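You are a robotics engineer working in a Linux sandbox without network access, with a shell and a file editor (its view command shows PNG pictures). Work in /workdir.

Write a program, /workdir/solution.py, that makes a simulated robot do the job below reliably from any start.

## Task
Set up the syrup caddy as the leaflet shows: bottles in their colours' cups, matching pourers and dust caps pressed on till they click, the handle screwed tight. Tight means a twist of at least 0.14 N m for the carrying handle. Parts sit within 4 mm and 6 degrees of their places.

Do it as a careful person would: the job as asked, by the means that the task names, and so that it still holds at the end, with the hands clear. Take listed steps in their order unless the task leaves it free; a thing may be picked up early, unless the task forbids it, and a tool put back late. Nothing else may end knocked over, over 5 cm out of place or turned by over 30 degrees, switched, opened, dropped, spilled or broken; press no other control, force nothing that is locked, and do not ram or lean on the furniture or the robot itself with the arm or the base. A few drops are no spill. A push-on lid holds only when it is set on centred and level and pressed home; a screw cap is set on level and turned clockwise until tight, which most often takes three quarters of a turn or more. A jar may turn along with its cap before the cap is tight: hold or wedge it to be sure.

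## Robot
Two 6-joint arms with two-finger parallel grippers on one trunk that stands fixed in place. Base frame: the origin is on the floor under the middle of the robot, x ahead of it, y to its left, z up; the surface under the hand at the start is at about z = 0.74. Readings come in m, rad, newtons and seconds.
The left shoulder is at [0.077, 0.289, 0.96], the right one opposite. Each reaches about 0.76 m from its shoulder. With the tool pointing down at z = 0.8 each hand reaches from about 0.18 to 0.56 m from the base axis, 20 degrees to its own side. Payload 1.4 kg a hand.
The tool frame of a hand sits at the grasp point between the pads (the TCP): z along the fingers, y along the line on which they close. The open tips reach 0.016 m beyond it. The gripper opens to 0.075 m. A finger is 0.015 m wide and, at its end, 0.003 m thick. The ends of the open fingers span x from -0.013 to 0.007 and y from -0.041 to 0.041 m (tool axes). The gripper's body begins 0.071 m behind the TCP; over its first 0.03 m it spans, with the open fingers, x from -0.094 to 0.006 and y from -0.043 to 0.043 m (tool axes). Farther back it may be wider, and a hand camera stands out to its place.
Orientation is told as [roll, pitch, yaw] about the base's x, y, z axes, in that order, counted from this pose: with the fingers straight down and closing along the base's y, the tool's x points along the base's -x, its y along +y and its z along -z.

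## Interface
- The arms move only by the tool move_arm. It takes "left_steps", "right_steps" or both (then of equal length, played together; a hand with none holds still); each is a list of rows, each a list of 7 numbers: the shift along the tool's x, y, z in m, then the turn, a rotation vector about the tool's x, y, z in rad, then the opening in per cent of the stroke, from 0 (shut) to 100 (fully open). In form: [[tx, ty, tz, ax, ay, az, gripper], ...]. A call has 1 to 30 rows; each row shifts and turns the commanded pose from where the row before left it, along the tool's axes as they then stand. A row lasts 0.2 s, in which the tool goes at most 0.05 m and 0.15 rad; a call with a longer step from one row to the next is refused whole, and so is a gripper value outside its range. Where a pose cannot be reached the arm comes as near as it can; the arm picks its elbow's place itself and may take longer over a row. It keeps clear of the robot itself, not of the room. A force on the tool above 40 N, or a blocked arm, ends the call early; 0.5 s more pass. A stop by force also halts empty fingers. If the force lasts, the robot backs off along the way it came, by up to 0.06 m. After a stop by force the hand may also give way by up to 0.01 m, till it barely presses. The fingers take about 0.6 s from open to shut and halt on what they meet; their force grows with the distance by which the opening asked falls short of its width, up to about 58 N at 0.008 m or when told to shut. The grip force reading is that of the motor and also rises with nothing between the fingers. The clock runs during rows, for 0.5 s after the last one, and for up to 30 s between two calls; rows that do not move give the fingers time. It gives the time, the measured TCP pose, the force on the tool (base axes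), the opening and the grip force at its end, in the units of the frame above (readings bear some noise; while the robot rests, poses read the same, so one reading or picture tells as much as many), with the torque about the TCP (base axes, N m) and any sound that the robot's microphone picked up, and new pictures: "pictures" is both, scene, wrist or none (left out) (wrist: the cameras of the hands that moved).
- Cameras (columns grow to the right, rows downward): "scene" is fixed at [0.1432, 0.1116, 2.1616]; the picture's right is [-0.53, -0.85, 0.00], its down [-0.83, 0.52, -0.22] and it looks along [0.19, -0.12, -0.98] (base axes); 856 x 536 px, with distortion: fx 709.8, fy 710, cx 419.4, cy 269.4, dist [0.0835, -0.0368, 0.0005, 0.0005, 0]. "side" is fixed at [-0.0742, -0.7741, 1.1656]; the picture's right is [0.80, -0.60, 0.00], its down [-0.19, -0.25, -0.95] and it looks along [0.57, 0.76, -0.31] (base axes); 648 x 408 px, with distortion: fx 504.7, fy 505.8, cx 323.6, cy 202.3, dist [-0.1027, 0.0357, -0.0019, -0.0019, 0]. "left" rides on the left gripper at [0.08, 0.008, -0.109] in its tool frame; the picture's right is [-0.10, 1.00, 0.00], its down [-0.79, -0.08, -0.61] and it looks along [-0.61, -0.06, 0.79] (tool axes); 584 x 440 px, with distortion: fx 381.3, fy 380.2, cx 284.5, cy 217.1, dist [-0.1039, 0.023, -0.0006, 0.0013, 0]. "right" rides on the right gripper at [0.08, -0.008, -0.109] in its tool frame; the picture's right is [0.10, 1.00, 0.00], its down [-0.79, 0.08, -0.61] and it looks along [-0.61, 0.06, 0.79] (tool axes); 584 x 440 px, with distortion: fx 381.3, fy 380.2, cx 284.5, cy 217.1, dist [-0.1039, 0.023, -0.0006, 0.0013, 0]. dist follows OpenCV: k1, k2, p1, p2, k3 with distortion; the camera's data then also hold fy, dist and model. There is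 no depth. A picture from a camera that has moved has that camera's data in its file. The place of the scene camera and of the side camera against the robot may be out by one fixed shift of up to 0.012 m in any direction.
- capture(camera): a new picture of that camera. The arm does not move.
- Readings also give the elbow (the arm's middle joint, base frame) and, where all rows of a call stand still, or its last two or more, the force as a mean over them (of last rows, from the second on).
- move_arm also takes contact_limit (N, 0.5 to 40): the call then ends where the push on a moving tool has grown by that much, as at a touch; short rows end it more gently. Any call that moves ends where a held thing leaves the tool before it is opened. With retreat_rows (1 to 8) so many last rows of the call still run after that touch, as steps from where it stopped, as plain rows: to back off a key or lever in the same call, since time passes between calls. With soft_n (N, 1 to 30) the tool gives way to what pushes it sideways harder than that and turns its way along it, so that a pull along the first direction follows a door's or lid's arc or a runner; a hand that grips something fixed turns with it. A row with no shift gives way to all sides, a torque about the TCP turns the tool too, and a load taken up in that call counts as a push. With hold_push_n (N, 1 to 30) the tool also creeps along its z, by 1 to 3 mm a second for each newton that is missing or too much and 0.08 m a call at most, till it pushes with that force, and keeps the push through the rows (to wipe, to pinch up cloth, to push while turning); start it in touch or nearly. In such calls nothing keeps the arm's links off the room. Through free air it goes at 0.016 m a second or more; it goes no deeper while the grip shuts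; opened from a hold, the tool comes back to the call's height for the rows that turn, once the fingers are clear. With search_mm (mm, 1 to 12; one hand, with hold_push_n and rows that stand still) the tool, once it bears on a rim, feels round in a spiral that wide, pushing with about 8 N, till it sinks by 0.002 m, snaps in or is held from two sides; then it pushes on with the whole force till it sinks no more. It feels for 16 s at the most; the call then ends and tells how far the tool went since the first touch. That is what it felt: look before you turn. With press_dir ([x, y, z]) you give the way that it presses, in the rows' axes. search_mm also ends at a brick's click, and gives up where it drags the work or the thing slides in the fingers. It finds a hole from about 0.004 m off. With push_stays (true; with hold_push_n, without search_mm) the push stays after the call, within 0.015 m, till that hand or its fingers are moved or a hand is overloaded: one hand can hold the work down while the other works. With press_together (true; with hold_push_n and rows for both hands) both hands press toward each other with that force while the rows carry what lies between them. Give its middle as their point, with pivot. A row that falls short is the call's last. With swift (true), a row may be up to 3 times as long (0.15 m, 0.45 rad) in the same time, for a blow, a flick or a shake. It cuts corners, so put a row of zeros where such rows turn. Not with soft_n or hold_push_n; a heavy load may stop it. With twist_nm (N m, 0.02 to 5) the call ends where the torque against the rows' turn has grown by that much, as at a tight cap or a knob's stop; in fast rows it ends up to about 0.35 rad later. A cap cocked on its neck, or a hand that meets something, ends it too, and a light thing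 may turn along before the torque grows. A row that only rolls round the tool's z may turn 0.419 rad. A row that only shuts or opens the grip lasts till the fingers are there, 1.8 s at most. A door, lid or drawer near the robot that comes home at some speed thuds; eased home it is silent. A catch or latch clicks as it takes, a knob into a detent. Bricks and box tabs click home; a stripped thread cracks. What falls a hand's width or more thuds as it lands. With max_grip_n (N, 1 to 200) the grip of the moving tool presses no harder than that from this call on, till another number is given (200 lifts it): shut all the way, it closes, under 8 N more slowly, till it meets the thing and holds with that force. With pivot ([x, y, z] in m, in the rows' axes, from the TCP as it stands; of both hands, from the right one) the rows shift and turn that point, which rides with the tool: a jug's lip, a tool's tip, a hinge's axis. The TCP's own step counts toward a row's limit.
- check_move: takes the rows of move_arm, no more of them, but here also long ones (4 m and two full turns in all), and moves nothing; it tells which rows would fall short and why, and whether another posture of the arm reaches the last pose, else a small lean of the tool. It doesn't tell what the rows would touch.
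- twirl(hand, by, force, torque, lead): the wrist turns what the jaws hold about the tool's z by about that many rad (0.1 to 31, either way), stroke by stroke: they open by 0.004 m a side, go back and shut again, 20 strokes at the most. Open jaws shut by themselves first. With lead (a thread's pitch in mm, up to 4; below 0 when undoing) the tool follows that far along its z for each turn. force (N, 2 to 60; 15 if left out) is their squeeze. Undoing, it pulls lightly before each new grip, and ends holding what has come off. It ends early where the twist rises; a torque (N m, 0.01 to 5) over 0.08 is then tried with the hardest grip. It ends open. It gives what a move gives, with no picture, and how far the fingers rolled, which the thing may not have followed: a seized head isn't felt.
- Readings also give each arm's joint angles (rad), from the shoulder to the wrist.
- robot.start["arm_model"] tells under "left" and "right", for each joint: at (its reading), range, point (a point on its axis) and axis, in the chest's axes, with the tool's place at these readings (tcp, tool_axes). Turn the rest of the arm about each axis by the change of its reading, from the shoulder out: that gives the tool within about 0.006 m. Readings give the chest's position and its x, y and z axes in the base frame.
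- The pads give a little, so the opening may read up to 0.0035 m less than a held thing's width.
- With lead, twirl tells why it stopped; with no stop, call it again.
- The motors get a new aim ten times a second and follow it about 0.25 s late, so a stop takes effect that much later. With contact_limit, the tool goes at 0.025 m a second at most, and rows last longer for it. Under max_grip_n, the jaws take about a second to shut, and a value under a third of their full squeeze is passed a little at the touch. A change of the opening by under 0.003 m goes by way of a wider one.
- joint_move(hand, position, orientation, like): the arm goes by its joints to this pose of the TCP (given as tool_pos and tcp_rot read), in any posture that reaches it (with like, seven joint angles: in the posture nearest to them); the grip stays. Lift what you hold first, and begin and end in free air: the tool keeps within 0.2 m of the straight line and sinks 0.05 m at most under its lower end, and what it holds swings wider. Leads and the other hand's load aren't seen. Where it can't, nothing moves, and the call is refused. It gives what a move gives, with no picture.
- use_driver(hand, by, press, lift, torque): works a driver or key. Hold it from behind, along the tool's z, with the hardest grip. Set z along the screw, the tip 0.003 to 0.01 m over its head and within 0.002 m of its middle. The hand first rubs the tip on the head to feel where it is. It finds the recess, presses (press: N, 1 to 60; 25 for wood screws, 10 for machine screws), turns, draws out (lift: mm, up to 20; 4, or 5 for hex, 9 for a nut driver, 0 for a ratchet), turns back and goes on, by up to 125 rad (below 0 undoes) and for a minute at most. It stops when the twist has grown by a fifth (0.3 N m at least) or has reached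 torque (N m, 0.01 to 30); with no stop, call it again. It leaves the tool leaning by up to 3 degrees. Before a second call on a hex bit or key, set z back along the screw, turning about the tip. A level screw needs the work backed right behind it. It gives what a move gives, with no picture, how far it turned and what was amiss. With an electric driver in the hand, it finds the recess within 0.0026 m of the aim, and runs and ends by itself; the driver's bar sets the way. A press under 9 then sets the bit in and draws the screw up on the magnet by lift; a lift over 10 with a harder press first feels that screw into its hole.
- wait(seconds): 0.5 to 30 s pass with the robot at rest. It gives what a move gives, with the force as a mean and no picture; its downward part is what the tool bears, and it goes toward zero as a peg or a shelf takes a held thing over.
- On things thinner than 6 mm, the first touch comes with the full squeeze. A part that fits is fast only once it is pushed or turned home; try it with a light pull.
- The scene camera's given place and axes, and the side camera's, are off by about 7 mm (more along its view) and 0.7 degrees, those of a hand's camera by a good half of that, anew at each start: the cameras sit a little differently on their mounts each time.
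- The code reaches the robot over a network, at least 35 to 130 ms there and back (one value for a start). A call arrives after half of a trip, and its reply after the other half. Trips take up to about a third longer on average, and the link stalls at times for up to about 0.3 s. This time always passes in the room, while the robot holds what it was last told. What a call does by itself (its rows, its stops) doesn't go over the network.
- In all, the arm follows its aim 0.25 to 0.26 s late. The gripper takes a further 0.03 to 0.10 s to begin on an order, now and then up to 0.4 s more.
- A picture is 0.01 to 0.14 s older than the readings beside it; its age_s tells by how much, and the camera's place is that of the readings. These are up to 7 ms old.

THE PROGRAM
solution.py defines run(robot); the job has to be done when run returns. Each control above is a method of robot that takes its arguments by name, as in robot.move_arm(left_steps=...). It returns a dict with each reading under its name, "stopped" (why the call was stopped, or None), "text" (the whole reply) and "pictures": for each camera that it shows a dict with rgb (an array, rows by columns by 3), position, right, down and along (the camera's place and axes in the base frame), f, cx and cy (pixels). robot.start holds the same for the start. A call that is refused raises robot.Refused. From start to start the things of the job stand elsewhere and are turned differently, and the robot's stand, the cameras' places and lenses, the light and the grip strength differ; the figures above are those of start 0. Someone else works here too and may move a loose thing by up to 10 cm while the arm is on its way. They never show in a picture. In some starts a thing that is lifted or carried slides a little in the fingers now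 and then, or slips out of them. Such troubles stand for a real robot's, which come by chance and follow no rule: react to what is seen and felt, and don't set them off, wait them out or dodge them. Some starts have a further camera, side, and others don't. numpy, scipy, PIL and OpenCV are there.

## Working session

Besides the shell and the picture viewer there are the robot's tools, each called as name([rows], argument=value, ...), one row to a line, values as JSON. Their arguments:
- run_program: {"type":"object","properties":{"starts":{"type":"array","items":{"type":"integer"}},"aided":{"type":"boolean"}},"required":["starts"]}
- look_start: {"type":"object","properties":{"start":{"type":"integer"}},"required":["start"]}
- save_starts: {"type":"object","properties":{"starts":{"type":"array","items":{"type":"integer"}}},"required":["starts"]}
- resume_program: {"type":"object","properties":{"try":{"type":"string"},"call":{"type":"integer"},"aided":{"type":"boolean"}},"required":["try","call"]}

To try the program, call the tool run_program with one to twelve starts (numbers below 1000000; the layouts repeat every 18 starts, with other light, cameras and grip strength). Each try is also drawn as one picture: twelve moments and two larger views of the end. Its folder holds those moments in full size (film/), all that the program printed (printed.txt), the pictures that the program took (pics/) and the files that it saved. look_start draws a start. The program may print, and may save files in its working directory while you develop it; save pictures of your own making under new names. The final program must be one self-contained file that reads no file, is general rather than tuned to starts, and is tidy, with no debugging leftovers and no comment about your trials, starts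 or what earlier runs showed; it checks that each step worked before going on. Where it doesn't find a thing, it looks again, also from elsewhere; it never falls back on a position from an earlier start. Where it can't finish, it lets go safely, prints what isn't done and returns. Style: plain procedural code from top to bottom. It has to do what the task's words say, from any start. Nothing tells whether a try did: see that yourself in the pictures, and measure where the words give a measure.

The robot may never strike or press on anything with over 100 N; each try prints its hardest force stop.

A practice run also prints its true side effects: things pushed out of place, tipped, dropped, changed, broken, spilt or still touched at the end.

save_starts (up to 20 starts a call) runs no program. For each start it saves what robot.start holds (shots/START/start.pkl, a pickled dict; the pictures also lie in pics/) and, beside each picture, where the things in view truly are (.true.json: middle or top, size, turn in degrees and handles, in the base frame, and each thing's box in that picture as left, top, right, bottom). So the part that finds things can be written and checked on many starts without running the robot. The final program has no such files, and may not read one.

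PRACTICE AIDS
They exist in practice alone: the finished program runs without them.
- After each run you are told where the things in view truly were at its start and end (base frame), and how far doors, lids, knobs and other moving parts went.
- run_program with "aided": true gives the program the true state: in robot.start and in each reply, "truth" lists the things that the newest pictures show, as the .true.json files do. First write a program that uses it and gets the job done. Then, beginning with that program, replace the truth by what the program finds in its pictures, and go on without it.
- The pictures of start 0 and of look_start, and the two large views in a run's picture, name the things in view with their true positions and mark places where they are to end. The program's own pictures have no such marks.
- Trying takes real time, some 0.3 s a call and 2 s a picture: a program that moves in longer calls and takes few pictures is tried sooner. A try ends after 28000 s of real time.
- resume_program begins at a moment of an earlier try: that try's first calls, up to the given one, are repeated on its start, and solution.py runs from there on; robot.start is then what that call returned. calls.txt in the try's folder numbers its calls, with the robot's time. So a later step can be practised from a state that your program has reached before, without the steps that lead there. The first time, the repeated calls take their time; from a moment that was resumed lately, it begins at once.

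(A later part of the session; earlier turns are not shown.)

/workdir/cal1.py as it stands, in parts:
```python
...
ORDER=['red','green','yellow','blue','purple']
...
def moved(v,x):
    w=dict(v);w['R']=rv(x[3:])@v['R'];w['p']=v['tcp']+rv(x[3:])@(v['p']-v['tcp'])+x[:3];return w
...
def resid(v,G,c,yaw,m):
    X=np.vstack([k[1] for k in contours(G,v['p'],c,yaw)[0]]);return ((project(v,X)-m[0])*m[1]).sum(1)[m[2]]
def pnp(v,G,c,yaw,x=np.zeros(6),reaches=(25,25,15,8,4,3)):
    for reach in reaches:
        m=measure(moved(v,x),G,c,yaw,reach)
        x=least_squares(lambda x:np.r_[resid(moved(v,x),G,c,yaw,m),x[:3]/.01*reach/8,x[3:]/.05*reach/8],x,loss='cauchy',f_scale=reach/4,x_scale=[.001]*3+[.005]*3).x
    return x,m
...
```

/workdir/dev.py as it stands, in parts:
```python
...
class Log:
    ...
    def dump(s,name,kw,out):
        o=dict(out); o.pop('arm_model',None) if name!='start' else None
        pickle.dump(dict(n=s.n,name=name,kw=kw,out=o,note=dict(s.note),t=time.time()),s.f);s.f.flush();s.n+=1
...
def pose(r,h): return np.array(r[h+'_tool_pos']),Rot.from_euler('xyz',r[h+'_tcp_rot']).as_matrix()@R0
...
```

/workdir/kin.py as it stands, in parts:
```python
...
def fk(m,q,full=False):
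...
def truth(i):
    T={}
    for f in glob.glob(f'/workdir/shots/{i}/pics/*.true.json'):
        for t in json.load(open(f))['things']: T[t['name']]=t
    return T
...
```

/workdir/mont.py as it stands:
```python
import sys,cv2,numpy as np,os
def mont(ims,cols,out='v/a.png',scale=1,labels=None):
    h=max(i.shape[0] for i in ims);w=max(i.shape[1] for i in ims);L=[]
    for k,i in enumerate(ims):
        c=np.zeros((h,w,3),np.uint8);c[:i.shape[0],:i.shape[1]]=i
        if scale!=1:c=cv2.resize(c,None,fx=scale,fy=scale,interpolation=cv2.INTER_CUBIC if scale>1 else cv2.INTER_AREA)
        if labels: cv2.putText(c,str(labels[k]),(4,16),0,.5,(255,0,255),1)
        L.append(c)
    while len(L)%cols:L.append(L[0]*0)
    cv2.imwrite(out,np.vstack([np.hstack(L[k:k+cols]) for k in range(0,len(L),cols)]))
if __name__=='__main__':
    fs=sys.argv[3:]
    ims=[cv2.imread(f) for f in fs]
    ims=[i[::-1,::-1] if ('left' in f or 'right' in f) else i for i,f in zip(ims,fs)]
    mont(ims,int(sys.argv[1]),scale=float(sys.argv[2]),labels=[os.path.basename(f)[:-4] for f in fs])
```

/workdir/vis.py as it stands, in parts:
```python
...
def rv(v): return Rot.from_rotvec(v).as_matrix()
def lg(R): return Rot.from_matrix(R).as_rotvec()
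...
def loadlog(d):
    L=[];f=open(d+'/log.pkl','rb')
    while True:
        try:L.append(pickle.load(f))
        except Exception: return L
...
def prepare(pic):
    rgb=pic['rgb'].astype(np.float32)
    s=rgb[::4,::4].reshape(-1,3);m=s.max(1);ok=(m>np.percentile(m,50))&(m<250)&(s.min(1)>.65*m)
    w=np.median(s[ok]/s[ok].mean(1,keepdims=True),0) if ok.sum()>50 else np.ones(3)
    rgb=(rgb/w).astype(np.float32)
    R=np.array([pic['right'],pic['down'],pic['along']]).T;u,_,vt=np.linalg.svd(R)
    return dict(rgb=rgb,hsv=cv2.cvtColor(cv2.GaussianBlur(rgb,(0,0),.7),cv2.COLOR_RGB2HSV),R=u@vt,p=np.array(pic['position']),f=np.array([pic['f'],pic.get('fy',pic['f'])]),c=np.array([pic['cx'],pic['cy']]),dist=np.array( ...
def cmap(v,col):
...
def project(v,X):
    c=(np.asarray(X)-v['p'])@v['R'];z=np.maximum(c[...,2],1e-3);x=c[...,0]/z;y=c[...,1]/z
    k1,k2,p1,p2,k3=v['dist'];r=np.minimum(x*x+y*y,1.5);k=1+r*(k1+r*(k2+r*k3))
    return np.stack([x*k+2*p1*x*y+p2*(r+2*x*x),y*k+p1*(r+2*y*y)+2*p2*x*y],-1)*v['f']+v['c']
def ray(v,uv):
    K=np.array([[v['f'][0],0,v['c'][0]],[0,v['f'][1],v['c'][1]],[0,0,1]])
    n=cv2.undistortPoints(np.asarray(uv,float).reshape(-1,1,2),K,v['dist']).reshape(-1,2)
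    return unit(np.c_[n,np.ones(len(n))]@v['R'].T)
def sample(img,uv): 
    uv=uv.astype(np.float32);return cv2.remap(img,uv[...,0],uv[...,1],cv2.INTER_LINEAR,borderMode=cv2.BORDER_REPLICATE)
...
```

run_program(starts=[0,3,6,12], aided=true)

```text
start 0: the program ran to its end; ended at 130 s after 86 calls; force stops 0; side effects: none; picture: runs/003_start0/film.png
truly, at the start (base frame, m): syrup caddy base middle [0.588, 0.07, 0.762], turned -91.0 degrees; red syrup bottle middle [0.475, 0.231, 0.801], turned -84.0 degrees; green syrup bottle middle [0.622, 0.26, 0.801], turned -94.0 degrees; yellow syrup bottle middle [0.468, 0.339, 0.801], turned -102.0 degrees; blue syrup bottle middle [0.552, 0.223, 0.801], turned -91.0 degrees; purple syrup bottle middle [0.664, 0.351, 0.801], turned -118.0 degrees; red pourer middle [0.538, -0.252, 0.785], turned -78.0 degrees; red dust cap middle [0.511, -0.364, 0.782], turned -78.0 degrees; green pourer middle [0.56, -0.354, 0.785], turned -78.0 degrees; green dust cap middle [0.479, -0.211, 0.782], turned -78.0 degrees; yellow pourer middle [0.517, -0.15, 0.785], turned -78.0 degrees; yellow dust cap middle [0.5, -0.313, 0.782], turned -78.0 degrees; blue pourer middle [0.527, -0.201, 0.785], turned -78.0 degrees; blue dust cap middle [0.468, -0.16, 0.782], turned -78.0 degrees; purple pourer middle [0.549, -0.303, 0.785], turned -78.0 degrees; purple dust cap middle [0.489, -0.262, 0.782], turned -78.0 degrees
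truly, at the end (base frame, m): syrup caddy base middle [0.474, 0.042, 0.762], turned -96.0 degrees; red syrup bottle middle [0.475, 0.231, 0.801], turned -84.0 degrees; green syrup bottle middle [0.622, 0.26, 0.801], turned -94.0 degrees; yellow syrup bottle middle [0.468, 0.339, 0.801], turned -102.0 degrees; blue syrup bottle middle [0.552, 0.223, 0.801], turned -91.0 degrees; purple syrup bottle middle [0.664, 0.351, 0.801], turned -118.0 degrees; red pourer middle [0.538, -0.252, 0.785], turned -78.0 degrees; red dust cap middle [0.511, -0.364, 0.782], turned -78.0 degrees; green pourer middle [0.56, -0.354, 0.785], turned -78.0 degrees; green dust cap middle [0.479, -0.211, 0.782], turned -78.0 degrees; yellow pourer middle [0.517, -0.15, 0.785], turned -78.0 degrees; yellow dust cap middle [0.5, -0.313, 0.782], turned -78.0 degrees; blue pourer middle [0.527, -0.201, 0.785], turned -78.0 degrees; blue dust cap middle [0.468, -0.16, 0.782], turned -78.0 degrees; purple pourer middle [0.549, -0.303, 0.785], turned -78.0 degrees; purple dust cap middle [0.489, -0.262, 0.782], turned -78.0 degrees
.3] deg [ 0.38 -0.22  0.54] F [1.3, 0.1, 0.2] T [-0.01, -0.01, -0.01] op 0.0752 0.1 
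70 r t105.2 cmd [ 0.25 -0.42  1.03] err mm [ 1.  -1.8  1.7] deg [-0.   -0.11 -0.29] F [-0.4, 0.3, -1.4] T [-0.01, 0.0, -0.04] op 0.0752 0.0 
71 r t108.4 cmd [ 0.38 -0.1   0.95] err mm [-3.  -1.3  0. ] deg [0.02 0.39 0.35] F [-1.3, -0.8, 0.2] T [0.02, -0.01, 0.03] op 0.0752 0.0 
72 r t110.8 cmd [0.52   0.0712 0.838 ] err mm [-7.4 -5.6  5.8] deg [ 0.45 -0.18  0.4 ] F [-1.4, -1.1, -0.8] T [0.01, -0.02, 0.0] op 0.0752 0.0 
73 r t112.5 cmd [0.52   0.0712 0.778 ] err mm [-6.8 -6.6  4.9] deg [0.05 0.47 0.21] F [1.9, 0.2, 0.1] T [-0.04, 0.03, 0.01] op 0.0752 0.1 
74 r t114.7 cmd [0.52   0.0712 0.778 ] err mm [-6.  -6.2  6.3] deg [0.37 0.03 0.28] F [1.6, 1.3, 1.7] T [0.06, -0.06, -0.02] op 0.054 23.7 
75 r t115.7 cmd [0.516  0.0702 0.778 ] err mm [-2.7 -4.4  6.3] deg [ 0.84 -0.65  0.5 ] F [2.7, 2.6, 0.4] T [0.04, -0.02, 0.01] op 0.0539 23.5 
76 r t116.7 cmd [0.512  0.0692 0.778 ] err mm [ 0.5 -2.6  6.3] deg [ 1.26 -1.35  0.75] F [2.3, 1.8, -1.7] T [0.04, -0.01, 0.12] op 0.0539 23.1 
77 r t117.7 cmd [0.508  0.0682 0.778 ] err mm [ 4.1 -0.9  6.8] deg [ 1.46 -1.58  0.8 ] F [6.0, 3.0, -2.4] T [0.1, 0.06, 0.14] op 0.0541 22.6 
78 r t118.6 cmd [0.504  0.0672 0.778 ] err mm [ 2.9 -1.4  6.6] deg [ 1.72 -1.86  0.48] F [5.4, 2.4, -2.4] T [0.08, 0.01, 0.06] op 0.0541 22.2 
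79 r t119.6 cmd [0.5    0.0662 0.778 ] err mm [ 3.9 -0.7  6.7] deg [ 1.85 -1.93  0.24] F [5.2, 2.8, -3.1] T [0.23, 0.07, 0.03] op 0.0541 22.0 
80 r t120.6 cmd [0.496  0.0652 0.778 ] err mm [ 4.1 -0.5  6.3] deg [ 2.05 -2.04  0.2 ] F [5.2, 3.8, 0.0] T [0.15, 0.02, 0.01] op 0.0541 21.9 
81 r t122.7 cmd [0.471  0.0602 0.778 ] err mm [4.7 0.  6.7] deg [ 2.24 -2.05 -0.67] F [4.8, 1.4, 0.0] T [0.38, 0.01, -0.03] op 0.0534 22.5 
82 r t124.2 cmd [0.446  0.0552 0.778 ] err mm [2.5 0.8 6.2] deg [ 2.21 -2.   -1.13] F [5.9, 2.4, 0.5] T [0.38, 0.01, -0.14] op 0.0534 22.3 
83 r t125.8 cmd [0.421  0.0502 0.778 ] err mm [4.2 1.3 6.1] deg [ 2.26 -1.99 -1.39] F [4.4, 1.2, -0.7] T [0.38, -0.01, -0.13] op 0.0534 23.1 
84 r t127.4 cmd [0.396  0.0452 0.778 ] err mm [ 0.8 -0.8  6.5] deg [ 1.79 -1.06 -1.07] F [2.9, 0.9, -0.3] T [0.34, 0.11, -0.17] op 0.0534 22.8 
85 r t128.6 cmd [0.396  0.0452 0.778 ] err mm [-5.6 -6.1  5.1] deg [ 0.32  0.19 -0.64] F [0.8, 1.1, -1.5] T [-0.02, 0.01, -0.02] op 0.0747 0.0 
86 r t130.2 cmd [0.396  0.0452 0.878 ] err mm [-7.1 -6.9  4.2] deg [ 0.15  0.2  -0.02] F [-0.1, -0.5, -1.6] T [-0.01, 0.01, -0.02] op 0.0747 0.1

start 3: the program ran to its end; ended at 131 s after 86 calls; force stops 0; side effects: none; picture: runs/003_start3/film.png
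truly, at the start (base frame, m): syrup caddy base middle [0.616, 0.039, 0.762], turned -93.0 degrees; red syrup bottle middle [0.42, 0.274, 0.801], turned -78.0 degrees; green syrup bottle middle [0.618, 0.258, 0.801], turned -109.0 degrees; yellow syrup bottle middle [0.483, 0.435, 0.801], turned -101.0 degrees; blue syrup bottle middle [0.549, 0.249, 0.801], turned -100.0 degrees; purple syrup bottle middle [0.545, 0.351, 0.801], turned -82.0 degrees; red pourer middle [0.508, -0.258, 0.785], turned -95.0 degrees; red dust cap middle [0.45, -0.358, 0.782], turned -95.0 degrees; green pourer middle [0.5, -0.362, 0.785], turned -95.0 degrees; green dust cap middle [0.463, -0.202, 0.782], turned -95.0 degrees; yellow pourer middle [0.517, -0.155, 0.785], turned -95.0 degrees; yellow dust cap middle [0.454, -0.306, 0.782], turned -95.0 degrees; blue pourer middle [0.513, -0.206, 0.785], turned -95.0 degrees; blue dust cap middle [0.468, -0.15, 0.782], turned -95.0 degrees; purple pourer middle [0.504, -0.31, 0.785], turned -95.0 degrees; purple dust cap middle [0.459, -0.254, 0.782], turned -95.0 degrees
truly, at the end (base frame, m): syrup caddy base middle [0.616, 0.039, 0.762], turned -93.0 degrees; red syrup bottle middle [0.42, 0.274, 0.801], turned -78.0 degrees; green syrup bottle middle [0.618, 0.258, 0.801], turned -109.0 degrees; yellow syrup bottle middle [0.483, 0.435, 0.801], turned -101.0 degrees; blue syrup bottle middle [0.549, 0.249, 0.801], turned -100.0 degrees; purple syrup bottle middle [0.545, 0.351, 0.801], turned -82.0 degrees; red pourer middle [0.508, -0.258, 0.785], turned -95.0 degrees; red dust cap middle [0.45, -0.358, 0.782], turned -95.0 degrees; green pourer middle [0.5, -0.362, 0.785], turned -95.0 degrees; green dust cap middle [0.463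, -0.202, 0.782], turned -95.0 degrees; yellow pourer middle [0.517, -0.155, 0.785], turned -95.0 degrees; yellow dust cap middle [0.454, -0.306, 0.782], turned -95.0 degrees; blue pourer middle [0.513, -0.206, 0.785], turned -95.0 degrees; blue dust cap middle [0.468, -0.15, 0.782], turned -95.0 degrees; purple pourer middle [0.504, -0.31, 0.785], turned -95.0 degrees; purple dust cap middle [0.459, -0.254, 0.782], turned -95.0 degrees
-0.49  0.4   0.34] F [0.9, 0.7, 0.4] T [-0.02, -0.01, -0.01] op 0.075 0.1 
70 r t103.1 cmd [ 0.25 -0.42  1.03] err mm [ 1.1 -0.8 -1.8] deg [-0.16  0.   -0.29] F [0.3, 1.0, -0.7] T [-0.01, 0.01, -0.02] op 0.075 0.2 
71 r t106.3 cmd [ 0.38 -0.1   0.95] err mm [-0.3 -1.5  1. ] deg [-0.06  0.3   0.31] F [-1.1, -0.1, -0.4] T [0.01, 0.0, 0.0] op 0.075 0.1 
72 r t108.7 cmd [0.5481 0.0426 0.838 ] err mm [-12.1 -11.8   2.3] deg [-0.15  0.7   0.33] F [-0.6, -0.1, -0.1] T [0.03, -0.09, 0.01] op 0.075 0.0 
73 r t110.4 cmd [0.5481 0.0426 0.778 ] err mm [-19.1 -15.2  25.7] deg [-0.48  1.92  0.61] F [-5.8, -5.5, 25.1] T [0.76, 0.32, 0.28] op 0.0745 0.0 
74 r t115.6 cmd [0.5481 0.0426 0.778 ] err mm [-23.3  -2.   26.7] deg [2.37 2.35 1.48] F [-9.9, -0.6, 25.0] T [-0.07, 0.17, 0.03] op 0.0 5.9 
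75 r t116.6 cmd [0.5441 0.0416 0.778 ] err mm [-20.8  -1.3  26.8] deg [2.71 1.86 1.45] F [-6.0, -0.1, 26.8] T [-0.06, 0.2, 0.03] op 0.0 6.2 
76 r t117.6 cmd [0.5401 0.0406 0.778 ] err mm [-17.6  -0.4  26.9] deg [2.91 1.26 1.47] F [-6.4, 0.0, 25.1] T [-0.04, 0.18, 0.06] op 0.0 6.5 
77 r t118.5 cmd [0.5361 0.0396 0.778 ] err mm [-14.5   0.5  27.3] deg [3.03 0.45 1.3 ] F [-5.0, -0.5, 24.2] T [-0.06, 0.16, -0.01] op 0.0 6.1 
78 r t119.5 cmd [0.5321 0.0386 0.778 ] err mm [-11.    1.5  27.4] deg [ 3.16 -0.23  1.27] F [-5.4, 0.3, 24.6] T [-0.08, 0.11, 0.02] op 0.0 6.4 
79 r t120.5 cmd [0.5281 0.0376 0.778 ] err mm [-7.7  2.7 27.7] deg [ 3.18 -1.08  1.05] F [-5.2, 0.0, 23.9] T [-0.05, 0.15, 0.01] op 0.0 6.2 
80 r t121.4 cmd [0.5241 0.0366 0.778 ] err mm [-4.3  3.9 28. ] deg [ 3.27 -1.97  0.91] F [-2.4, 0.4, 21.7] T [-0.03, 0.1, 0.01] op 0.0 6.2 
81 r t123.0 cmd [0.4991 0.0316 0.778 ] err mm [ 7.5  4.9 24.3] deg [ 3.74 -4.79  0.1 ] F [0.1, 0.7, 14.2] T [0.04, -0.14, 0.01] op 0.0 6.6 
82 r t124.6 cmd [0.4741 0.0266 0.778 ] err mm [-14.1 -11.7   5.3] deg [-0.24  0.66  0.4 ] F [1.7, 1.2, -0.4] T [-0.01, 0.01, 0.02] op 0.0 5.9 
83 r t126.1 cmd [0.4491 0.0216 0.778 ] err mm [-13.3 -11.1   5.9] deg [-0.2   0.68  0.42] F [2.7, 2.4, -1.0] T [0.02, 0.04, 0.03] op 0.0 6.3 
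84 r t127.7 cmd [0.4241 0.0166 0.778 ] err mm [-13.5 -10.1   5.8] deg [-0.2   0.68  0.42] F [0.9, 0.3, -0.2] T [-0.02, 0.01, 0.01] op 0.0 6.0 
85 r t129.1 cmd [0.4241 0.0166 0.778 ] err mm [-12.6  -9.3   7.1] deg [-0.21  0.13  0.21] F [-0.3, 0.8, 0.2] T [-0.01, -0.04, 0.04] op 0.0748 0.0 
86 r t130.7 cmd [0.4241 0.0166 0.878 ] err mm [-11.7  -9.    6.8] deg [-0.21  0.13  0.32] F [0.2, 0.6, -0.5] T [-0.01, 0.02, 0.01] op 0.0748 0.0

start 6: the program ran to its end; ended at 131 s after 86 calls; force stops 0; side effects: none; picture: runs/003_start6/film.png
truly, at the start (base frame, m): syrup caddy base middle [0.575, -0.001, 0.762], turned -78.0 degrees; red syrup bottle middle [0.428, 0.204, 0.801], turned -107.0 degrees; green syrup bottle middle [0.631, 0.203, 0.801], turned -75.0 degrees; yellow syrup bottle middle [0.537, 0.318, 0.801], turned -78.0 degrees; blue syrup bottle middle [0.531, 0.204, 0.801], turned -103.0 degrees; purple syrup bottle middle [0.696, 0.305, 0.801], turned -64.0 degrees; red pourer middle [0.498, -0.282, 0.785], turned -65.0 degrees; red dust cap middle [0.495, -0.398, 0.782], turned -65.0 degrees; green pourer middle [0.541, -0.377, 0.785], turned -65.0 degrees; green dust cap middle [0.43, -0.256, 0.782], turned -65.0 degrees; yellow pourer middle [0.454, -0.188, 0.785], turned -65.0 degrees; yellow dust cap middle [0.474, -0.35, 0.782], turned -65.0 degrees; blue pourer middle [0.476, -0.235, 0.785], turned -65.0 degrees; blue dust cap middle [0.409, -0.208, 0.782], turned -65.0 degrees; purple pourer middle [0.519, -0.33, 0.785], turned -65.0 degrees; purple dust cap middle [0.452, -0.303, 0.782], turned -65.0 degrees
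truly, at the end (base frame, m): syrup caddy base middle [0.46, -0.015, 0.762], turned -73.0 degrees; red syrup bottle middle [0.428, 0.204, 0.801], turned -107.0 degrees; green syrup bottle middle [0.631, 0.203, 0.801], turned -75.0 degrees; yellow syrup bottle middle [0.537, 0.318, 0.801], turned -78.0 degrees; blue syrup bottle middle [0.531, 0.204, 0.801], turned -103.0 degrees; purple syrup bottle middle [0.696, 0.305, 0.801], turned -64.0 degrees; red pourer middle [0.498, -0.282, 0.785], turned -65.0 degrees; red dust cap middle [0.495, -0.398, 0.782], turned -65.0 degrees; green pourer middle [0.541, -0.377, 0.785], turned -65.0 degrees; green dust cap middle [0.43, -0.256, 0.782], turned -65.0 degrees; yellow pourer middle [0.454, -0.188, 0.785], turned -65.0 degrees; yellow dust cap middle [0.474, -0.35, 0.782], turned -65.0 degrees; blue pourer middle [0.476, -0.235, 0.785], turned -65.0 degrees; blue dust cap middle [0.409, -0.208, 0.782], turned -65.0 degrees; purple pourer middle [0.519, -0.33, 0.785], turned -65.0 degrees; purple dust cap middle [0.452, -0.303, 0.782], turned -65.0 degrees
2] op 0.0751 0.0 
70 r t105.4 cmd [ 0.25 -0.42  1.03] err mm [ 0.6 -0.9  0.6] deg [-0.27 -0.11 -0.33] F [-0.9, 1.0, -0.4] T [0.03, 0.01, -0.03] op 0.0751 0.1 
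71 r t108.6 cmd [ 0.38 -0.1   0.95] err mm [-0.5  0.5 -0.1] deg [-0.1   0.29  0.11] F [-2.4, -0.9, -1.1] T [0.01, 0.01, -0.05] op 0.0751 0.0 
72 r t110.9 cmd [ 0.5085 -0.0151  0.838 ] err mm [-0.8  0.   1.3] deg [-0.06  0.18 -0.29] F [-3.3, -1.7, 0.9] T [0.02, 0.0, -0.02] op 0.0751 0.0 
73 r t112.7 cmd [ 0.5085 -0.0151  0.778 ] err mm [-1.3 -0.1  2. ] deg [-0.22  0.31 -0.34] F [-0.2, 0.3, 0.8] T [0.0, 0.02, 0.02] op 0.0751 0.1 
74 r t114.6 cmd [ 0.5085 -0.0151  0.778 ] err mm [-0.3 -2.7  0.2] deg [-0.68  0.2  -0.15] F [-3.2, -2.0, 0.8] T [-0.02, -0.06, 0.0] op 0.0545 23.2 
75 r t115.6 cmd [ 0.5045 -0.0161  0.778 ] err mm [ 3.2 -1.5  0.4] deg [-0.42 -0.37 -0.25] F [2.1, 0.7, 1.7] T [-0.03, -0.09, -0.05] op 0.0545 23.2 
76 r t116.6 cmd [ 0.5005 -0.0171  0.778 ] err mm [ 6.7 -0.5  0.7] deg [-0.03 -1.27 -0.46] F [4.7, 1.3, 0.3] T [-0.1, -0.02, -0.14] op 0.0545 23.2 
77 r t117.7 cmd [ 0.4965 -0.0181  0.778 ] err mm [9.8 0.5 0.7] deg [ 0.08 -1.9  -0.45] F [6.4, 1.2, -0.7] T [-0.02, -0.02, -0.04] op 0.0546 23.1 
78 r t118.7 cmd [ 0.4925 -0.0191  0.778 ] err mm [9.9 0.6 0.7] deg [ 0.1  -2.08 -0.42] F [6.2, 1.8, -1.4] T [-0.07, -0.11, -0.09] op 0.0546 23.0 
79 r t119.7 cmd [ 0.4885 -0.0201  0.778 ] err mm [10.6  0.5  0.7] deg [ 0.   -2.11 -0.36] F [3.9, 1.0, -0.7] T [-0.14, -0.08, 0.0] op 0.0546 22.3 
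80 r t120.8 cmd [ 0.4845 -0.0211  0.778 ] err mm [11.1  0.2  0.5] deg [ 0.03 -2.35 -0.38] F [5.2, 1.3, -0.2] T [-0.19, -0.05, 0.04] op 0.0542 22.6 
81 r t122.4 cmd [ 0.4595 -0.0261  0.778 ] err mm [10.5 -0.7  0.9] deg [-0.1  -2.27 -0.43] F [5.0, 1.6, 0.8] T [-0.06, -0.09, -0.08] op 0.0542 21.4 
82 r t124.5 cmd [ 0.4345 -0.0311  0.778 ] err mm [ 9.4 -0.3  0.8] deg [-0.3  -2.04 -0.59] F [4.7, 0.8, 0.5] T [-0.06, -0.09, -0.06] op 0.054 25.9 
83 r t126.2 cmd [ 0.4095 -0.0361  0.778 ] err mm [9.5 0.3 1. ] deg [-0.3  -2.04 -0.65] F [4.3, -0.6, -0.3] T [0.04, -0.08, -0.09] op 0.0538 25.0 
84 r t127.8 cmd [ 0.3845 -0.0411  0.778 ] err mm [9.  0.1 0.9] deg [-0.44 -1.97 -0.59] F [4.7, 1.0, 0.2] T [-0.17, -0.17, -0.01] op 0.0535 24.0 
85 r t129.0 cmd [ 0.3845 -0.0411  0.778 ] err mm [ 0.1 -0.3 -0.1] deg [-0.24  0.05  0.13] F [0.7, 0.7, 0.7] T [-0.02, 0.0, -0.04] op 0.0745 0.0 
86 r t130.7 cmd [ 0.3845 -0.0411  0.878 ] err mm [ 0.9 -0.2 -0.7] deg [-0.24  0.05  0.01] F [0.2, 0.2, -0.5] T [-0.01, -0.01, -0.01] op 0.0745 0.1

start 12: the program ran to its end; ended at 126 s after 86 calls; force stops 0; side effects: none; picture: runs/003_start12/film.png
truly, at the start (base frame, m): syrup caddy base middle [0.544, -0.024, 0.762], turned -84.0 degrees; red syrup bottle middle [0.386, 0.162, 0.801], turned -123.0 degrees; green syrup bottle middle [0.65, 0.227, 0.801], turned -99.0 degrees; yellow syrup bottle middle [0.527, 0.359, 0.801], turned -85.0 degrees; blue syrup bottle middle [0.471, 0.144, 0.801], turned -103.0 degrees; purple syrup bottle middle [0.577, 0.263, 0.801], turned -98.0 degrees; red pourer middle [0.439, -0.318, 0.785], turned -85.0 degrees; red dust cap middle [0.399, -0.426, 0.782], turned -85.0 degrees; green pourer middle [0.449, -0.421, 0.785],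 turned -85.0 degrees; green dust cap middle [0.385, -0.271, 0.782], turned -85.0 degrees; yellow pourer middle [0.43, -0.214, 0.785], turned -85.0 degrees; yellow dust cap middle [0.394, -0.374, 0.782], turned -85.0 degrees; blue pourer middle [0.434, -0.266, 0.785], turned -85.0 degrees; blue dust cap middle [0.38, -0.219, 0.782], turned -85.0 degrees; purple pourer middle [0.444, -0.37, 0.785], turned -85.0 degrees; purple dust cap middle [0.39, -0.322, 0.782], turned -85.0 degrees
truly, at the end (base frame, m): syrup caddy base middle [0.434, -0.046, 0.762], turned -86.0 degrees; red syrup bottle middle [0.386, 0.162, 0.801], turned -123.0 degrees; green syrup bottle middle [0.65, 0.227, 0.801], turned -99.0 degrees; yellow syrup bottle middle [0.527, 0.359, 0.801], turned -85.0 degrees; blue syrup bottle middle [0.471, 0.144, 0.801], turned -103.0 degrees; purple syrup bottle middle [0.577, 0.263, 0.801], turned -98.0 degrees; red pourer middle [0.439, -0.318, 0.785], turned -85.0 degrees; red dust cap middle [0.399, -0.426, 0.782], turned -85.0 degrees; green pourer middle [0.449, -0.421, 0.785], turned -85.0 degrees; green dust cap middle [0.385, -0.271, 0.782], turned -85.0 degrees; yellow pourer middle [0.43, -0.214, 0.785], turned -85.0 degrees; yellow dust cap middle [0.394, -0.374, 0.782], turned -85.0 degrees; blue pourer middle [0.434, -0.266, 0.785], turned -85.0 degrees; blue dust cap middle [0.38, -0.219, 0.782], turned -85.0 degrees; purple pourer middle [0.444, -0.37, 0.785], turned -85.0 degrees; purple dust cap middle [0.39, -0.322, 0.782], turned -85.0 degrees
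0, -1.5] T [-0.03, 0.01, 0.02] op 0.0751 0.1 
70 r t102.7 cmd [ 0.25 -0.42  1.03] err mm [ 1.4 -0.8 -0.5] deg [-0.22 -0.11 -0.25] F [-0.4, 0.6, -0.8] T [-0.01, 0.02, -0.03] op 0.0751 0.1 
71 r t105.8 cmd [ 0.38 -0.1   0.95] err mm [-1.4 -1.   0.1] deg [-0.14  0.39  0.28] F [-2.1, -0.8, -0.7] T [0.01, 0.0, -0.03] op 0.0751 0.0 
72 r t107.8 cmd [ 0.4764 -0.0311  0.838 ] err mm [-1.3 -0.7  0.5] deg [-0.01  0.32  0.33] F [-0.7, -1.0, -0.4] T [-0.02, 0.0, 0.02] op 0.0751 0.2 
73 r t109.5 cmd [ 0.4764 -0.0311  0.778 ] err mm [-0.4  0.7  1. ] deg [0.03 0.22 0.39] F [-0.3, -0.3, 1.1] T [-0.03, 0.0, 0.02] op 0.0751 0.0 
74 r t111.5 cmd [ 0.4764 -0.0311  0.778 ] err mm [ 0.1 -0.1  0.1] deg [0.   0.14 0.13] F [-0.4, -0.9, 1.5] T [0.09, 0.04, 0.0] op 0.0548 25.3 
75 r t112.5 cmd [ 0.4724 -0.0321  0.778 ] err mm [3.5 1.5 0.3] deg [ 0.47 -0.54  0.23] F [2.8, 1.5, 0.6] T [0.08, 0.02, 0.03] op 0.0544 24.3 
76 r t113.4 cmd [ 0.4684 -0.0331  0.778 ] err mm [7.2 2.7 0.4] deg [ 0.84 -1.26  0.28] F [4.4, 1.7, -0.7] T [0.12, 0.09, 0.0] op 0.0544 24.2 
77 r t114.4 cmd [ 0.4644 -0.0341  0.778 ] err mm [9.2 3.3 0.4] deg [ 1.06 -1.85  0.17] F [5.1, 0.9, 0.2] T [0.15, -0.02, 0.06] op 0.0544 24.3 
78 r t115.3 cmd [ 0.4604 -0.0351  0.778 ] err mm [10.4  3.8  0.5] deg [ 1.16 -2.    0.08] F [5.8, 1.7, -0.8] T [0.14, 0.01, 0.0] op 0.0544 24.3 
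79 r t116.3 cmd [ 0.4564 -0.0361  0.778 ] err mm [10.7  3.8  0.7] deg [ 1.19 -2.23  0.06] F [4.9, 2.0, 1.0] T [0.03, -0.03, 0.04] op 0.0544 24.2 
80 r t117.2 cmd [ 0.4524 -0.0371  0.778 ] err mm [10.2  3.7  0.7] deg [ 1.15 -2.12  0.  ] F [3.5, 2.4, -0.2] T [0.1, -0.06, -0.05] op 0.0544 24.6 
81 r t118.8 cmd [ 0.4274 -0.0421  0.778 ] err mm [10.8  4.4  0.7] deg [ 1.18 -2.23 -0.4 ] F [4.4, 0.7, 0.0] T [0.1, -0.08, -0.03] op 0.0544 24.2 
82 r t120.4 cmd [ 0.4024 -0.0471  0.778 ] err mm [11.4  4.3  1. ] deg [ 1.15 -2.13 -0.34] F [4.1, 0.7, -0.3] T [0.14, -0.04, -0.08] op 0.0544 24.8 
83 r t121.9 cmd [ 0.3774 -0.0521  0.778 ] err mm [9.9 4.2 0.9] deg [ 1.03 -2.11 -0.39] F [4.4, 0.5, -0.3] T [0.2, -0.01, -0.06] op 0.0544 24.2 
84 r t123.5 cmd [ 0.3524 -0.0571  0.778 ] err mm [10.1  5.3  1.4] deg [ 0.99 -2.   -0.39] F [4.0, 0.7, 0.1] T [0.13, -0.04, -0.08] op 0.0544 24.2 
85 r t124.6 cmd [ 0.3524 -0.0571  0.778 ] err mm [6.1 2.5 0. ] deg [ 0.25 -0.99 -0.23] F [1.4, 0.1, 1.0] T [0.04, -0.02, -0.01] op 0.0744 0.1 
86 r t126.2 cmd [ 0.3524 -0.0571  0.878 ] err mm [ 0.6 -0.2 -1.7] deg [-0.12  0.04  0.06] F [1.4, 1.6, 0.3] T [-0.01, 0.01, 0.04] op 0.0744 0.1
```

```bash
cd /workdir; cat > cal3.py <<'E'
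from cal1 import *
from dev import pose
import kin
G=np.array([.068,.027,.0237,.022,.0438,.1051,.021])
def coarse(v,c,yaw):
    # image-shift search
    a=np.arange(24)*2*np.pi/24;E=np.c_[np.cos(a),np.sin(a),0*a];best=None
    S=np.stack(np.meshgrid(np.arange(-70,71,3),np.arange(-70,71,3)),-1).reshape(-1,1,2);sc=0
    for k,col in enumerate(ORDER):
        an=yaw-np.pi/2+k*2*np.pi/5;o=c+.068*np.array([np.cos(an),np.sin(an),0])
        sc=sc+sample(cmap(v,col),project(v,o+.025*E+[0,0,.033])[None]+S).sum(1)
    s=S[np.argmax(sc),0];u=project(v,c);r=ray(v,[u+s,u]);w=np.cross(r[0],r[1])
    return np.r_[(v['p']-v['tcp'])-rv(w)@(v['p']-v['tcp']),w]
D={}
for s in(0,3,6,12):
    L=loadlog(f'runs/003_start{s}');b=truth(s)['syrup caddy base'];c=np.r_[b['centre'][:2],.74];yaw=np.radians(b['yaw'])
    print(s,L[-1]['t']-L[0]['t'],L[0]['t'])
    for e in L[1:71]:
        for h in('left','right'):
            if h in e['out']['pictures']:
                v=prepare(e['out']['pictures'][h]);p,R=pose(e['out'],h);v['tcp']=p
                x,m=pnp(v,G,c,yaw,coarse(v,c,yaw),(12,8,4,3,3))
                f=lambda x:resid(moved(v,x),G,c,yaw,m);r=f(x);J=np.array([(f(x+d)-r)/1e-6 for d in np.eye(6)*1e-6]).T
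                D.setdefault((s,h),[]).append(dict(x=x,H=J.T@J,p=p,R=R,q=np.array(e['out'][h+'_joint angles']),m=L[0]['out']['arm_model'][h],res=np.median(abs(r)),n=len(r),cmd=e['note']['cmd']))
pickle.dump(D,open('cal3.pkl','wb'))
E
time python3 cal3.py; cat > cal4.py <<'E'
import pickle,numpy as np,kin
from vis import lg
D=pickle.load(open('cal3.pkl','rb'));np.set_printoptions(suppress=True,linewidth=200)
for k,L in D.items():
    X=np.array([d['x'] for d in L]);T=np.array([d['R'].T@d['x'][3:] for d in L])
    print(k,'pos',(X[:,:3].mean(0)*1e3).round(1),(X[:,:3].std(0)*1e3).round(1),'rot(tool)',np.degrees(T.mean(0)).round(2),np.degrees(T.std(0)).round(2),'res %.2f %.2f'%(np.mean([d['res'] for d in L]),max(d['res'] for d in L)),min(d['n'] for d in L))
    e=np.array([np.r_[kin.fk(d['m'],d['q'])[0]-d['p'],lg(kin.fk(d['m'],d['q'])[1]@d['R'].T)] for d in L]);print('   fk-read',(e.mean(0)*1e3).round(1),(e.std(0)*1e3).round(1))
E
python3 cal4.py
```

```text
0 103.50720524787903 1797946525.3802938
3 100.53781867027283 1797946527.2793343
6 103.69820213317871 1797946528.5607305
12 100.32111072540283 1797946526.49743
(0, 'left') pos [ 2.7 -5.2 -1.8] [0.7 1.5 1.6] rot(tool) [-0.96 -1.73 -0.8 ] [0.68 0.2  0.28] res 0.29 0.34 362
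   fk-read [ 0.2  0.1 -0.1  0.1  0.3  0.1] [0.2 0.3 0.4 0.8 1.2 0.9]
(0, 'right') pos [0.4 1.4 3.5] [1.  1.  0.9] rot(tool) [ 1.74 -1.29 -2.12] [0.51 0.56 0.21] res 0.29 0.36 234
   fk-read [-0.1 -0.  -0.1  0.   0.6  0.1] [0.2 0.3 0.3 1.1 1.1 1.1]
(3, 'left') pos [-0.6 -2.5  3.8] [1.2 1.1 0.9] rot(tool) [-2.81 -1.45 -1.56] [0.54 0.84 0.14] res 0.28 0.33 281
   fk-read [ 0.1  0.  -0.1 -0.  -0.3 -0. ] [0.2 0.3 0.3 0.8 0.7 1. ]
(3, 'right') pos [ -2.  -11.7 -10.2] [2.1 2.  3.8] rot(tool) [2.56 3.49 0.2 ] [1.22 0.93 1.11] res 0.30 0.36 235
   fk-read [-0.  -0.2 -0.2 -0.3  0.1 -0.8] [0.3 0.3 0.4 0.9 1.2 1. ]
(6, 'left') pos [ 0.9  9.  -2.9] [0.6 1.5 1.2] rot(tool) [-0.25  2.04 -4.26] [0.91 0.38 0.45] res 0.28 0.33 375
   fk-read [-0.1 -0.1 -0.   0.1  0.1 -0.3] [0.2 0.3 0.2 0.8 1.  0.9]
(6, 'right') pos [-3.2  1.7  5. ] [2.7 2.  1.3] rot(tool) [-0.03 -2.56  2.31] [1.11 0.4  0.56] res 0.30 0.38 251
   fk-read [-0.1  0.   0.2  0.2 -0.2  0.2] [0.3 0.2 0.4 1.  1.  1.1]
(12, 'left') pos [-1.4  0.4 -1.8] [0.9 0.4 0.5] rot(tool) [-0.11  0.12 -0.05] [0.19 0.15 0.2 ] res 0.30 0.35 292
   fk-read [ 0.  -0.  -0.  -0.1 -0.  -0.3] [0.2 0.4 0.3 0.7 1.  1.1]
(12, 'right') pos [1.9 2.6 4.2] [1.  1.1 2. ] rot(tool) [ 0.78 -1.26  0.5 ] [0.52 0.42 0.19] res 0.28 0.38 256
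   fk-read [ 0.1  0.   0.  -0.2  0.2 -0. ] [0.2 0.2 0.3 1.  1.2 1.2]
real	0m34.460s
user	0m34.042s
sys	0m0.321s
```

```bash
cd /workdir; cat > cal5.py <<'E'
import pickle,numpy as np,kin
from vis import lg
D=pickle.load(open('cal3.pkl','rb'));np.set_printoptions(suppress=True,linewidth=220)
def sk(v):return np.cross(np.eye(3),v)
def blocks(d,c,prev):
    p,R,P,A=kin.fk(d['m'],d['q'],True);I=[0,1,3,4,5,6];P=P[I];A=A[I];q=d['q'][I]
    J=np.vstack([np.cross(A,p-P).T,A.T]);cam=R@[.08,0,-.109]
    B={}
    B['off']=(J,.03)
    B['mount']=(np.block([[R,-sk(-cam)@R*0+np.cross(R.T,-cam).T],[np.zeros((3,3)),R]]),np.r_[[.004]*3,[.006]*3])
    B['world']=(np.array([[1,0,0,0,0,0],[0,1,0,0,0,0],[0,0,1,0,0,0],np.r_[np.cross([0,0,1],p-c),0,0,1]]).T,np.array([.0003,.0003,.0003,.005]))
    ms=[(1.3,(P[1]+P[2])/2,1),(1.,(P[2]+P[3])/2,2),(.45,P[4],3),(.4,P[5],4),(.6,p-R[:,2]*.1-R[:,0]*.044,5)]
    tau=np.array([sum(m*np.cross(x-P[i],[0,0,-9.8])@A[i] for m,x,k in ms if k>=i) for i in range(6)])
    B['sag']=((J*tau)[:,1:5],.005)
    B['gain']=(J*(q-np.array([0,.5,1.5,.7,1.57,0])),.02)
    qc=kin.ik(d['m'],*d['cmd'],d['q'])[0][I]
    B['back']=(J*np.sign(qc-q),.002)
    B['backg']=((J*np.tanh(tau/.05))[:,4:],.002)
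    return B
for names in(['off','mount','world'],['off','mount','world','sag'],['off','mount','world','gain'],['off','mount','world','sag','back'],['off','mount','world','sag','backg'],['off','mount','world','sag','gain','back']):
    print(names);RR=[];chi=[]
    for k,L in D.items():
        c=np.array(kin.truth(k[0])['syrup caddy base']['centre']);Ms=[]
        for d in L:
            B=blocks(d,c,None);Ms.append(np.hstack([B[n][0]*B[n][1] for n in names]));sg=np.concatenate([np.ones(B[n][0].shape[1])*B[n][1] for n in names])
        H=np.eye(len(sg))+sum(M.T@d['H']@M for M,d in zip(Ms,L));z=np.linalg.solve(H,sum(M.T@d['H']@d['x'] for M,d in zip(Ms,L)))
        r=np.array([d['x']-M@z for M,d in zip(Ms,L)]);RR.append(r);chi.append(np.mean([x@d['H']@x for x,d in zip(r,L)]))
        if names[-1]in('back',) and 'gain' not in names: print('  ',k,(z*sg*1e3).round(1))
    print('  rms',(np.vstack(RR).std(0)*1e3).round(2),np.round(chi,1))
print(np.sqrt(np.mean([np.diag(np.linalg.inv(d['H'])) for L in D.values() for d in L],0))*1e3)
E
python3 cal5.py
```

```text
['off', 'mount', 'world']
  rms [1.36 1.36 2.09 4.78 6.89 3.76] [ 107.6  131.6  227.9 4970.7  178.   190.4  101.8  143.2]
['off', 'mount', 'world', 'sag']
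  rms [1.48 1.55 2.26 5.97 8.8  3.56] [ 104.1  125.8  211.8 3929.4  146.5  190.1   88.2  128.1]
['off', 'mount', 'world', 'gain']
  rms [2.65 1.45 1.67 5.06 7.93 5.92] [  95.3  117.7  197.7 4260.8  138.4  156.8   90.4  130.3]
['off', 'mount', 'world', 'sag', 'back']
   (0, 'left') [  7.5  -9.4  13.6 -26.2   9.   17.6  -1.8  -1.6   6.   -9.5 -10.   -0.3  -3.7   1.6   0.    1.4   0.6  -1.7   5.8   1.9  -0.   -0.6  -0.1   0.3   1.1   1. ]
   (0, 'right') [ 12.6  -2.4 -10.5 -22.6  28.1 -31.2  -3.3  -1.4  -2.2   4.2  -7.6  -0.9  -2.1  -1.4   0.   -5.8   0.4   3.3   2.3  29.3  -0.4  -0.5  -0.   -0.5   0.7   0.4]
   (3, 'left') [ 18.1   5.8 -16.7 -13.9  46.6  49.4  -0.4  -3.5  -5.  -17.8 -13.3  -1.   -1.6   0.8   0.2  -8.4   0.    3.9  -6.6  -8.9  -1.9  -0.4  -0.3  -0.7  -3.1  -1.9]
   (3, 'right') [  2.3 -98.9   0.   62.4  34.2  51.7  -2.9   7.   17.3  28.2  18.6   0.1  -2.3  -1.7  -6.2  47.3   7.1  -8.8  93.7  92.    0.5  -1.    1.8  -3.1   2.6  -0. ]
   (6, 'left') [-27.3  52.9  -5.9  27.3 -30.4  62.7  -0.8   1.1  -6.6 -14.3  -9.9  -2.8  -0.2   0.2   0.4 -14.7  -1.6  -2.8   3.   -6.8  -0.1  -0.7  -0.6  -0.4   0.9   1.8]
   (6, 'right') [ 13.5 -28.4  17.4 -44.9   6.7  38.9   5.2  -5.4  -3.4   4.2  -9.    3.1  -1.   -0.5   0.1  -6.    1.6   0.4  -0.8  27.1  -1.1  -0.3  -0.   -0.6   0.7   2.8]
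   (12, 'left') [ -4.8  10.1 -18.9   7.1  -7.9  -0.4   0.7  -2.7   0.2  -7.3 -10.7   0.8  -0.6   0.4  -0.1  -1.4  -0.3   3.   -1.2  14.4   0.   -0.7   0.    0.3  -1.2   0.7]
   (12, 'right') [ 11.  -17.6  24.8 -15.1  20.   11.2  -4.2  -1.6  -0.4  -0.9 -10.8   0.9  -0.9  -0.5   0.1  -5.6   1.2  -2.3   0.7  31.8  -1.1  -0.6   0.3   0.1  -1.6   1.4]
  rms [1.58 1.47 2.28 5.71 8.28 3.16] [  67.2   85.4  162.9 3627.2   90.6  109.8   45.6   85.9]
['off', 'mount', 'world', 'sag', 'backg']
  rms [1.47 1.57 2.23 5.82 8.82 3.6 ] [  90.8  125.8  186.1 3921.6  143.   184.    86.3  127.5]
['off', 'mount', 'world', 'sag', 'gain', 'back']
  rms [1.02 1.29 1.49 4.62 5.98 2.62] [  41.1   66.5  138.6 2811.4   77.6   98.8   43.9   82.9]
[0.40707569 0.49815194 0.51314731 1.79273272 1.7663837  1.62611707]
```

```bash
cd /workdir; cat > cal6.py <<'E'
exec(open('cal5.py').read().split('for names')[0])
names=['off','mount','world','sag']
for k in[(3,'right'),(6,'right')]:
    L=D[k];c=np.array(kin.truth(k[0])['syrup caddy base']['centre']);Ms=[]
    for d in L:
        B=blocks(d,c,None);Ms.append(np.hstack([B[n][0]*B[n][1] for n in names]))
    w=np.ones(len(L))
    for it in range(8):
        H=np.eye(Ms[0].shape[1])+sum(a*M.T@d['H']@M for a,M,d in zip(w,Ms,L));z=np.linalg.solve(H,sum(a*M.T@d['H']@d['x'] for a,M,d in zip(w,Ms,L)))
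        r=np.array([d['x']-M@z for M,d in zip(Ms,L)]);chi=np.array([x@d['H']@x for x,d in zip(r,L)]);w=1/(1+chi/200)
    for d,x,ch in zip(L,r,chi): print(d['q'][[0,1,3,4,5,6]].round(2),(d['x']*1e3).round(0),(x*1e3).round(1),round(ch))
E
python3 cal6.py
```

```text
[0.7  0.86 1.18 0.5  1.92 0.47] [ -1. -11. -11. -61.  33. -27.] [ 1.6  0.3 -1.1 -5.1 -1.9  0.5] 138
[0.6  0.14 2.15 0.18 1.61 0.05] [ -2. -13. -12. -56.  47. -32.] [-1.3  0.6 -1.8 -1.2 -8.8 -3.2] 29
[0.68 0.5  1.53 0.51 1.88 0.42] [ -1. -11. -10. -60.  39. -25.] [-0.4  0.4  0.5 -2.  -1.5  2.5] 122
[0.74 0.41 1.72 0.36 1.91 0.41] [ -1. -12. -12. -61.  35. -29.] [-0.5  0.3 -1.6 -2.2 -4.7 -0.7] 178
[ 0.52  0.53  1.14  1.01  1.46 -0.22] [ -3. -10.  -7. -63.  54. -26.] [-0.2  1.5  1.9 -7.3  3.1 -2. ] 23
[0.82 0.33 1.93 0.28 1.98 0.51] [ -0. -14. -11. -64.  23. -24.] [-0.7  0.4 -2.   0.  -9.1  3.3] 169
[0.89 0.29 2.08 0.12 2.04 0.54] [  2. -15. -12. -65.  22. -27.] [ 1.4 -0.3 -2.1 -1.3 -7.8 -0. ] 88
[0.7  0.87 0.73 1.11 1.77 0.41] [ -6. -15. -19. -89.  60. -28.] [ -4.5  -2.9 -10.9 -25.6  26.4  -3.7] 122391
[0.58 0.44 1.84 0.26 1.59 0.02] [ -3. -12. -11. -59.  47. -31.] [-0.1  0.1 -0.7 -5.2 -3.1 -3.3] 188
[ 0.41  0.23  2.28 -0.18  1.44 -0.13] [ -2. -10. -14. -39.  62. -32.] [-0.4  1.7 -1.1 -4.1 -8.4 -1.8] 68
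[0.6  0.82 0.87 1.19 1.63 0.24] [ -2. -11.  -4. -72.  39. -27.] [-1.4  0.6  1.5 -3.8  1.9 -7.7] 132
[ 0.52  0.52  1.48  0.73  1.49 -0.19] [ -4. -11.  -6. -65.  55. -26.] [-0.7  0.7  2.6 -8.2  5.1 -2.8] 32
[ 0.16  0.44  1.84  0.31  1.13 -0.61] [ -6.  -8.  -9. -32.  79. -35.] [ -1.8   1.4   2.2  -7.9   0.9 -10.1] 52
[0.56 0.76 1.25 0.71 1.64 0.15] [ -4. -10.  -6. -61.  44. -26.] [-0.8  1.3  2.7 -1.7  1.1 -2.3] 1289
[ 0.74  0.15  2.31 -0.07  1.76  0.21] [  1. -15. -13. -57.  40. -29.] [ 1.8  0.1 -2.2  0.7 -7.2  1. ] 52
[0.66 0.69 1.   1.07 1.73 0.37] [ -2. -10.  -6. -68.  34. -21.] [-2.3  2.1  1.6 -1.8 -2.5  1.9] 1332
[0.73 0.21 2.08 0.2  1.9  0.4 ] [ -6.   2.   6.  48. -36. -27.] [-1.2  1.2  0.2 -6.3  1.   0.5] 216
[0.8  0.17 2.23 0.04 1.96 0.42] [ -6.   2.   7.  55. -36. -28.] [-0.2  1.1  0.6 -5.2 -1.6 -2.6] 103
[ 0.46  0.29  1.69  0.79  1.57 -0.  ] [ -1.   1.   6.  25. -43. -34.] [-0.6  1.2  1.7 -4.4  1.7  0.7] 179
[ 0.44  0.47  1.4   0.93  1.49 -0.24] [ -0.   1.   5.  21. -42. -34.] [-1.6  1.   1.3 -5.1 -2.   1.4] 252
[0.46 0.1  2.   0.55 1.58 0.03] [ -2.  -1.   5.  33. -42. -34.] [-0.2 -0.4  1.1 -2.4  2.5 -0.7] 38
[0.64 0.1  1.95 0.55 1.62 0.09] [ -3.   1.   6.  38. -37. -33.] [-1.   1.2  0.9 -6.6 -0.5 -1. ] 22
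[0.77 0.54 1.59 0.66 1.96 0.82] [ -5.   4.   3.  46. -44. -35.] [ 0.9 -0.2 -0.6 -0.2 -3.1 -5.1] 238
[0.93 0.77 0.9  1.23 2.08 1.12] [ -8.   7.   2.  52. -41. -30.] [-0.9  0.3 -0.9  1.8 -4.5 -0.8] 64
[ 0.35  0.28  1.68  0.85  1.37 -0.55] [  2.  -1.   6.  15. -40. -35.] [-1.1  0.1  2.6 -6.8 -0.2 -0.1] 51
[0.48 0.13 2.3  0.04 1.59 0.04] [ -2.  -1.   6.  39. -42. -32.] [ 0.1 -0.6 -0.2 -2.3 -1.2 -1.2] 128
[0.82 0.12 1.95 0.45 1.86 0.4 ] [ -6.   4.   7.  50. -29. -29.] [-1.4  3.1  1.9 -6.1  3.  -1. ] 604
[ 0.48  0.67  1.38  0.66  1.53 -0.09] [ -1.   1.   4.  24. -40. -36.] [-0.9  0.2  0.6 -5.1 -3.4 -1.6] 43
[ 0.5   0.37  1.58  0.81  1.53 -0.1 ] [ -0.  -0.   5.  25. -40. -40.] [-0.3 -0.2  0.8 -5.   0.7 -5.3] 415
[ 0.52  0.34  1.65  0.76  1.56 -0.03] [ -1.   0.   5.  26. -38. -39.] [-0.5  0.1  1.  -5.8  3.1 -4.6] 309
[0.75 0.59 1.22 1.03 1.9  0.82] [ -5.   4.   3.  44. -41. -36.] [ 0.3 -0.2  0.1  1.5 -0.2 -4. ] 94
[0.68 0.42 1.73 0.52 1.75 0.34] [ -4.   3.   5.  40. -36. -31.] [-0.7  1.6  0.2 -3.5  2.3  0.9] 477
```

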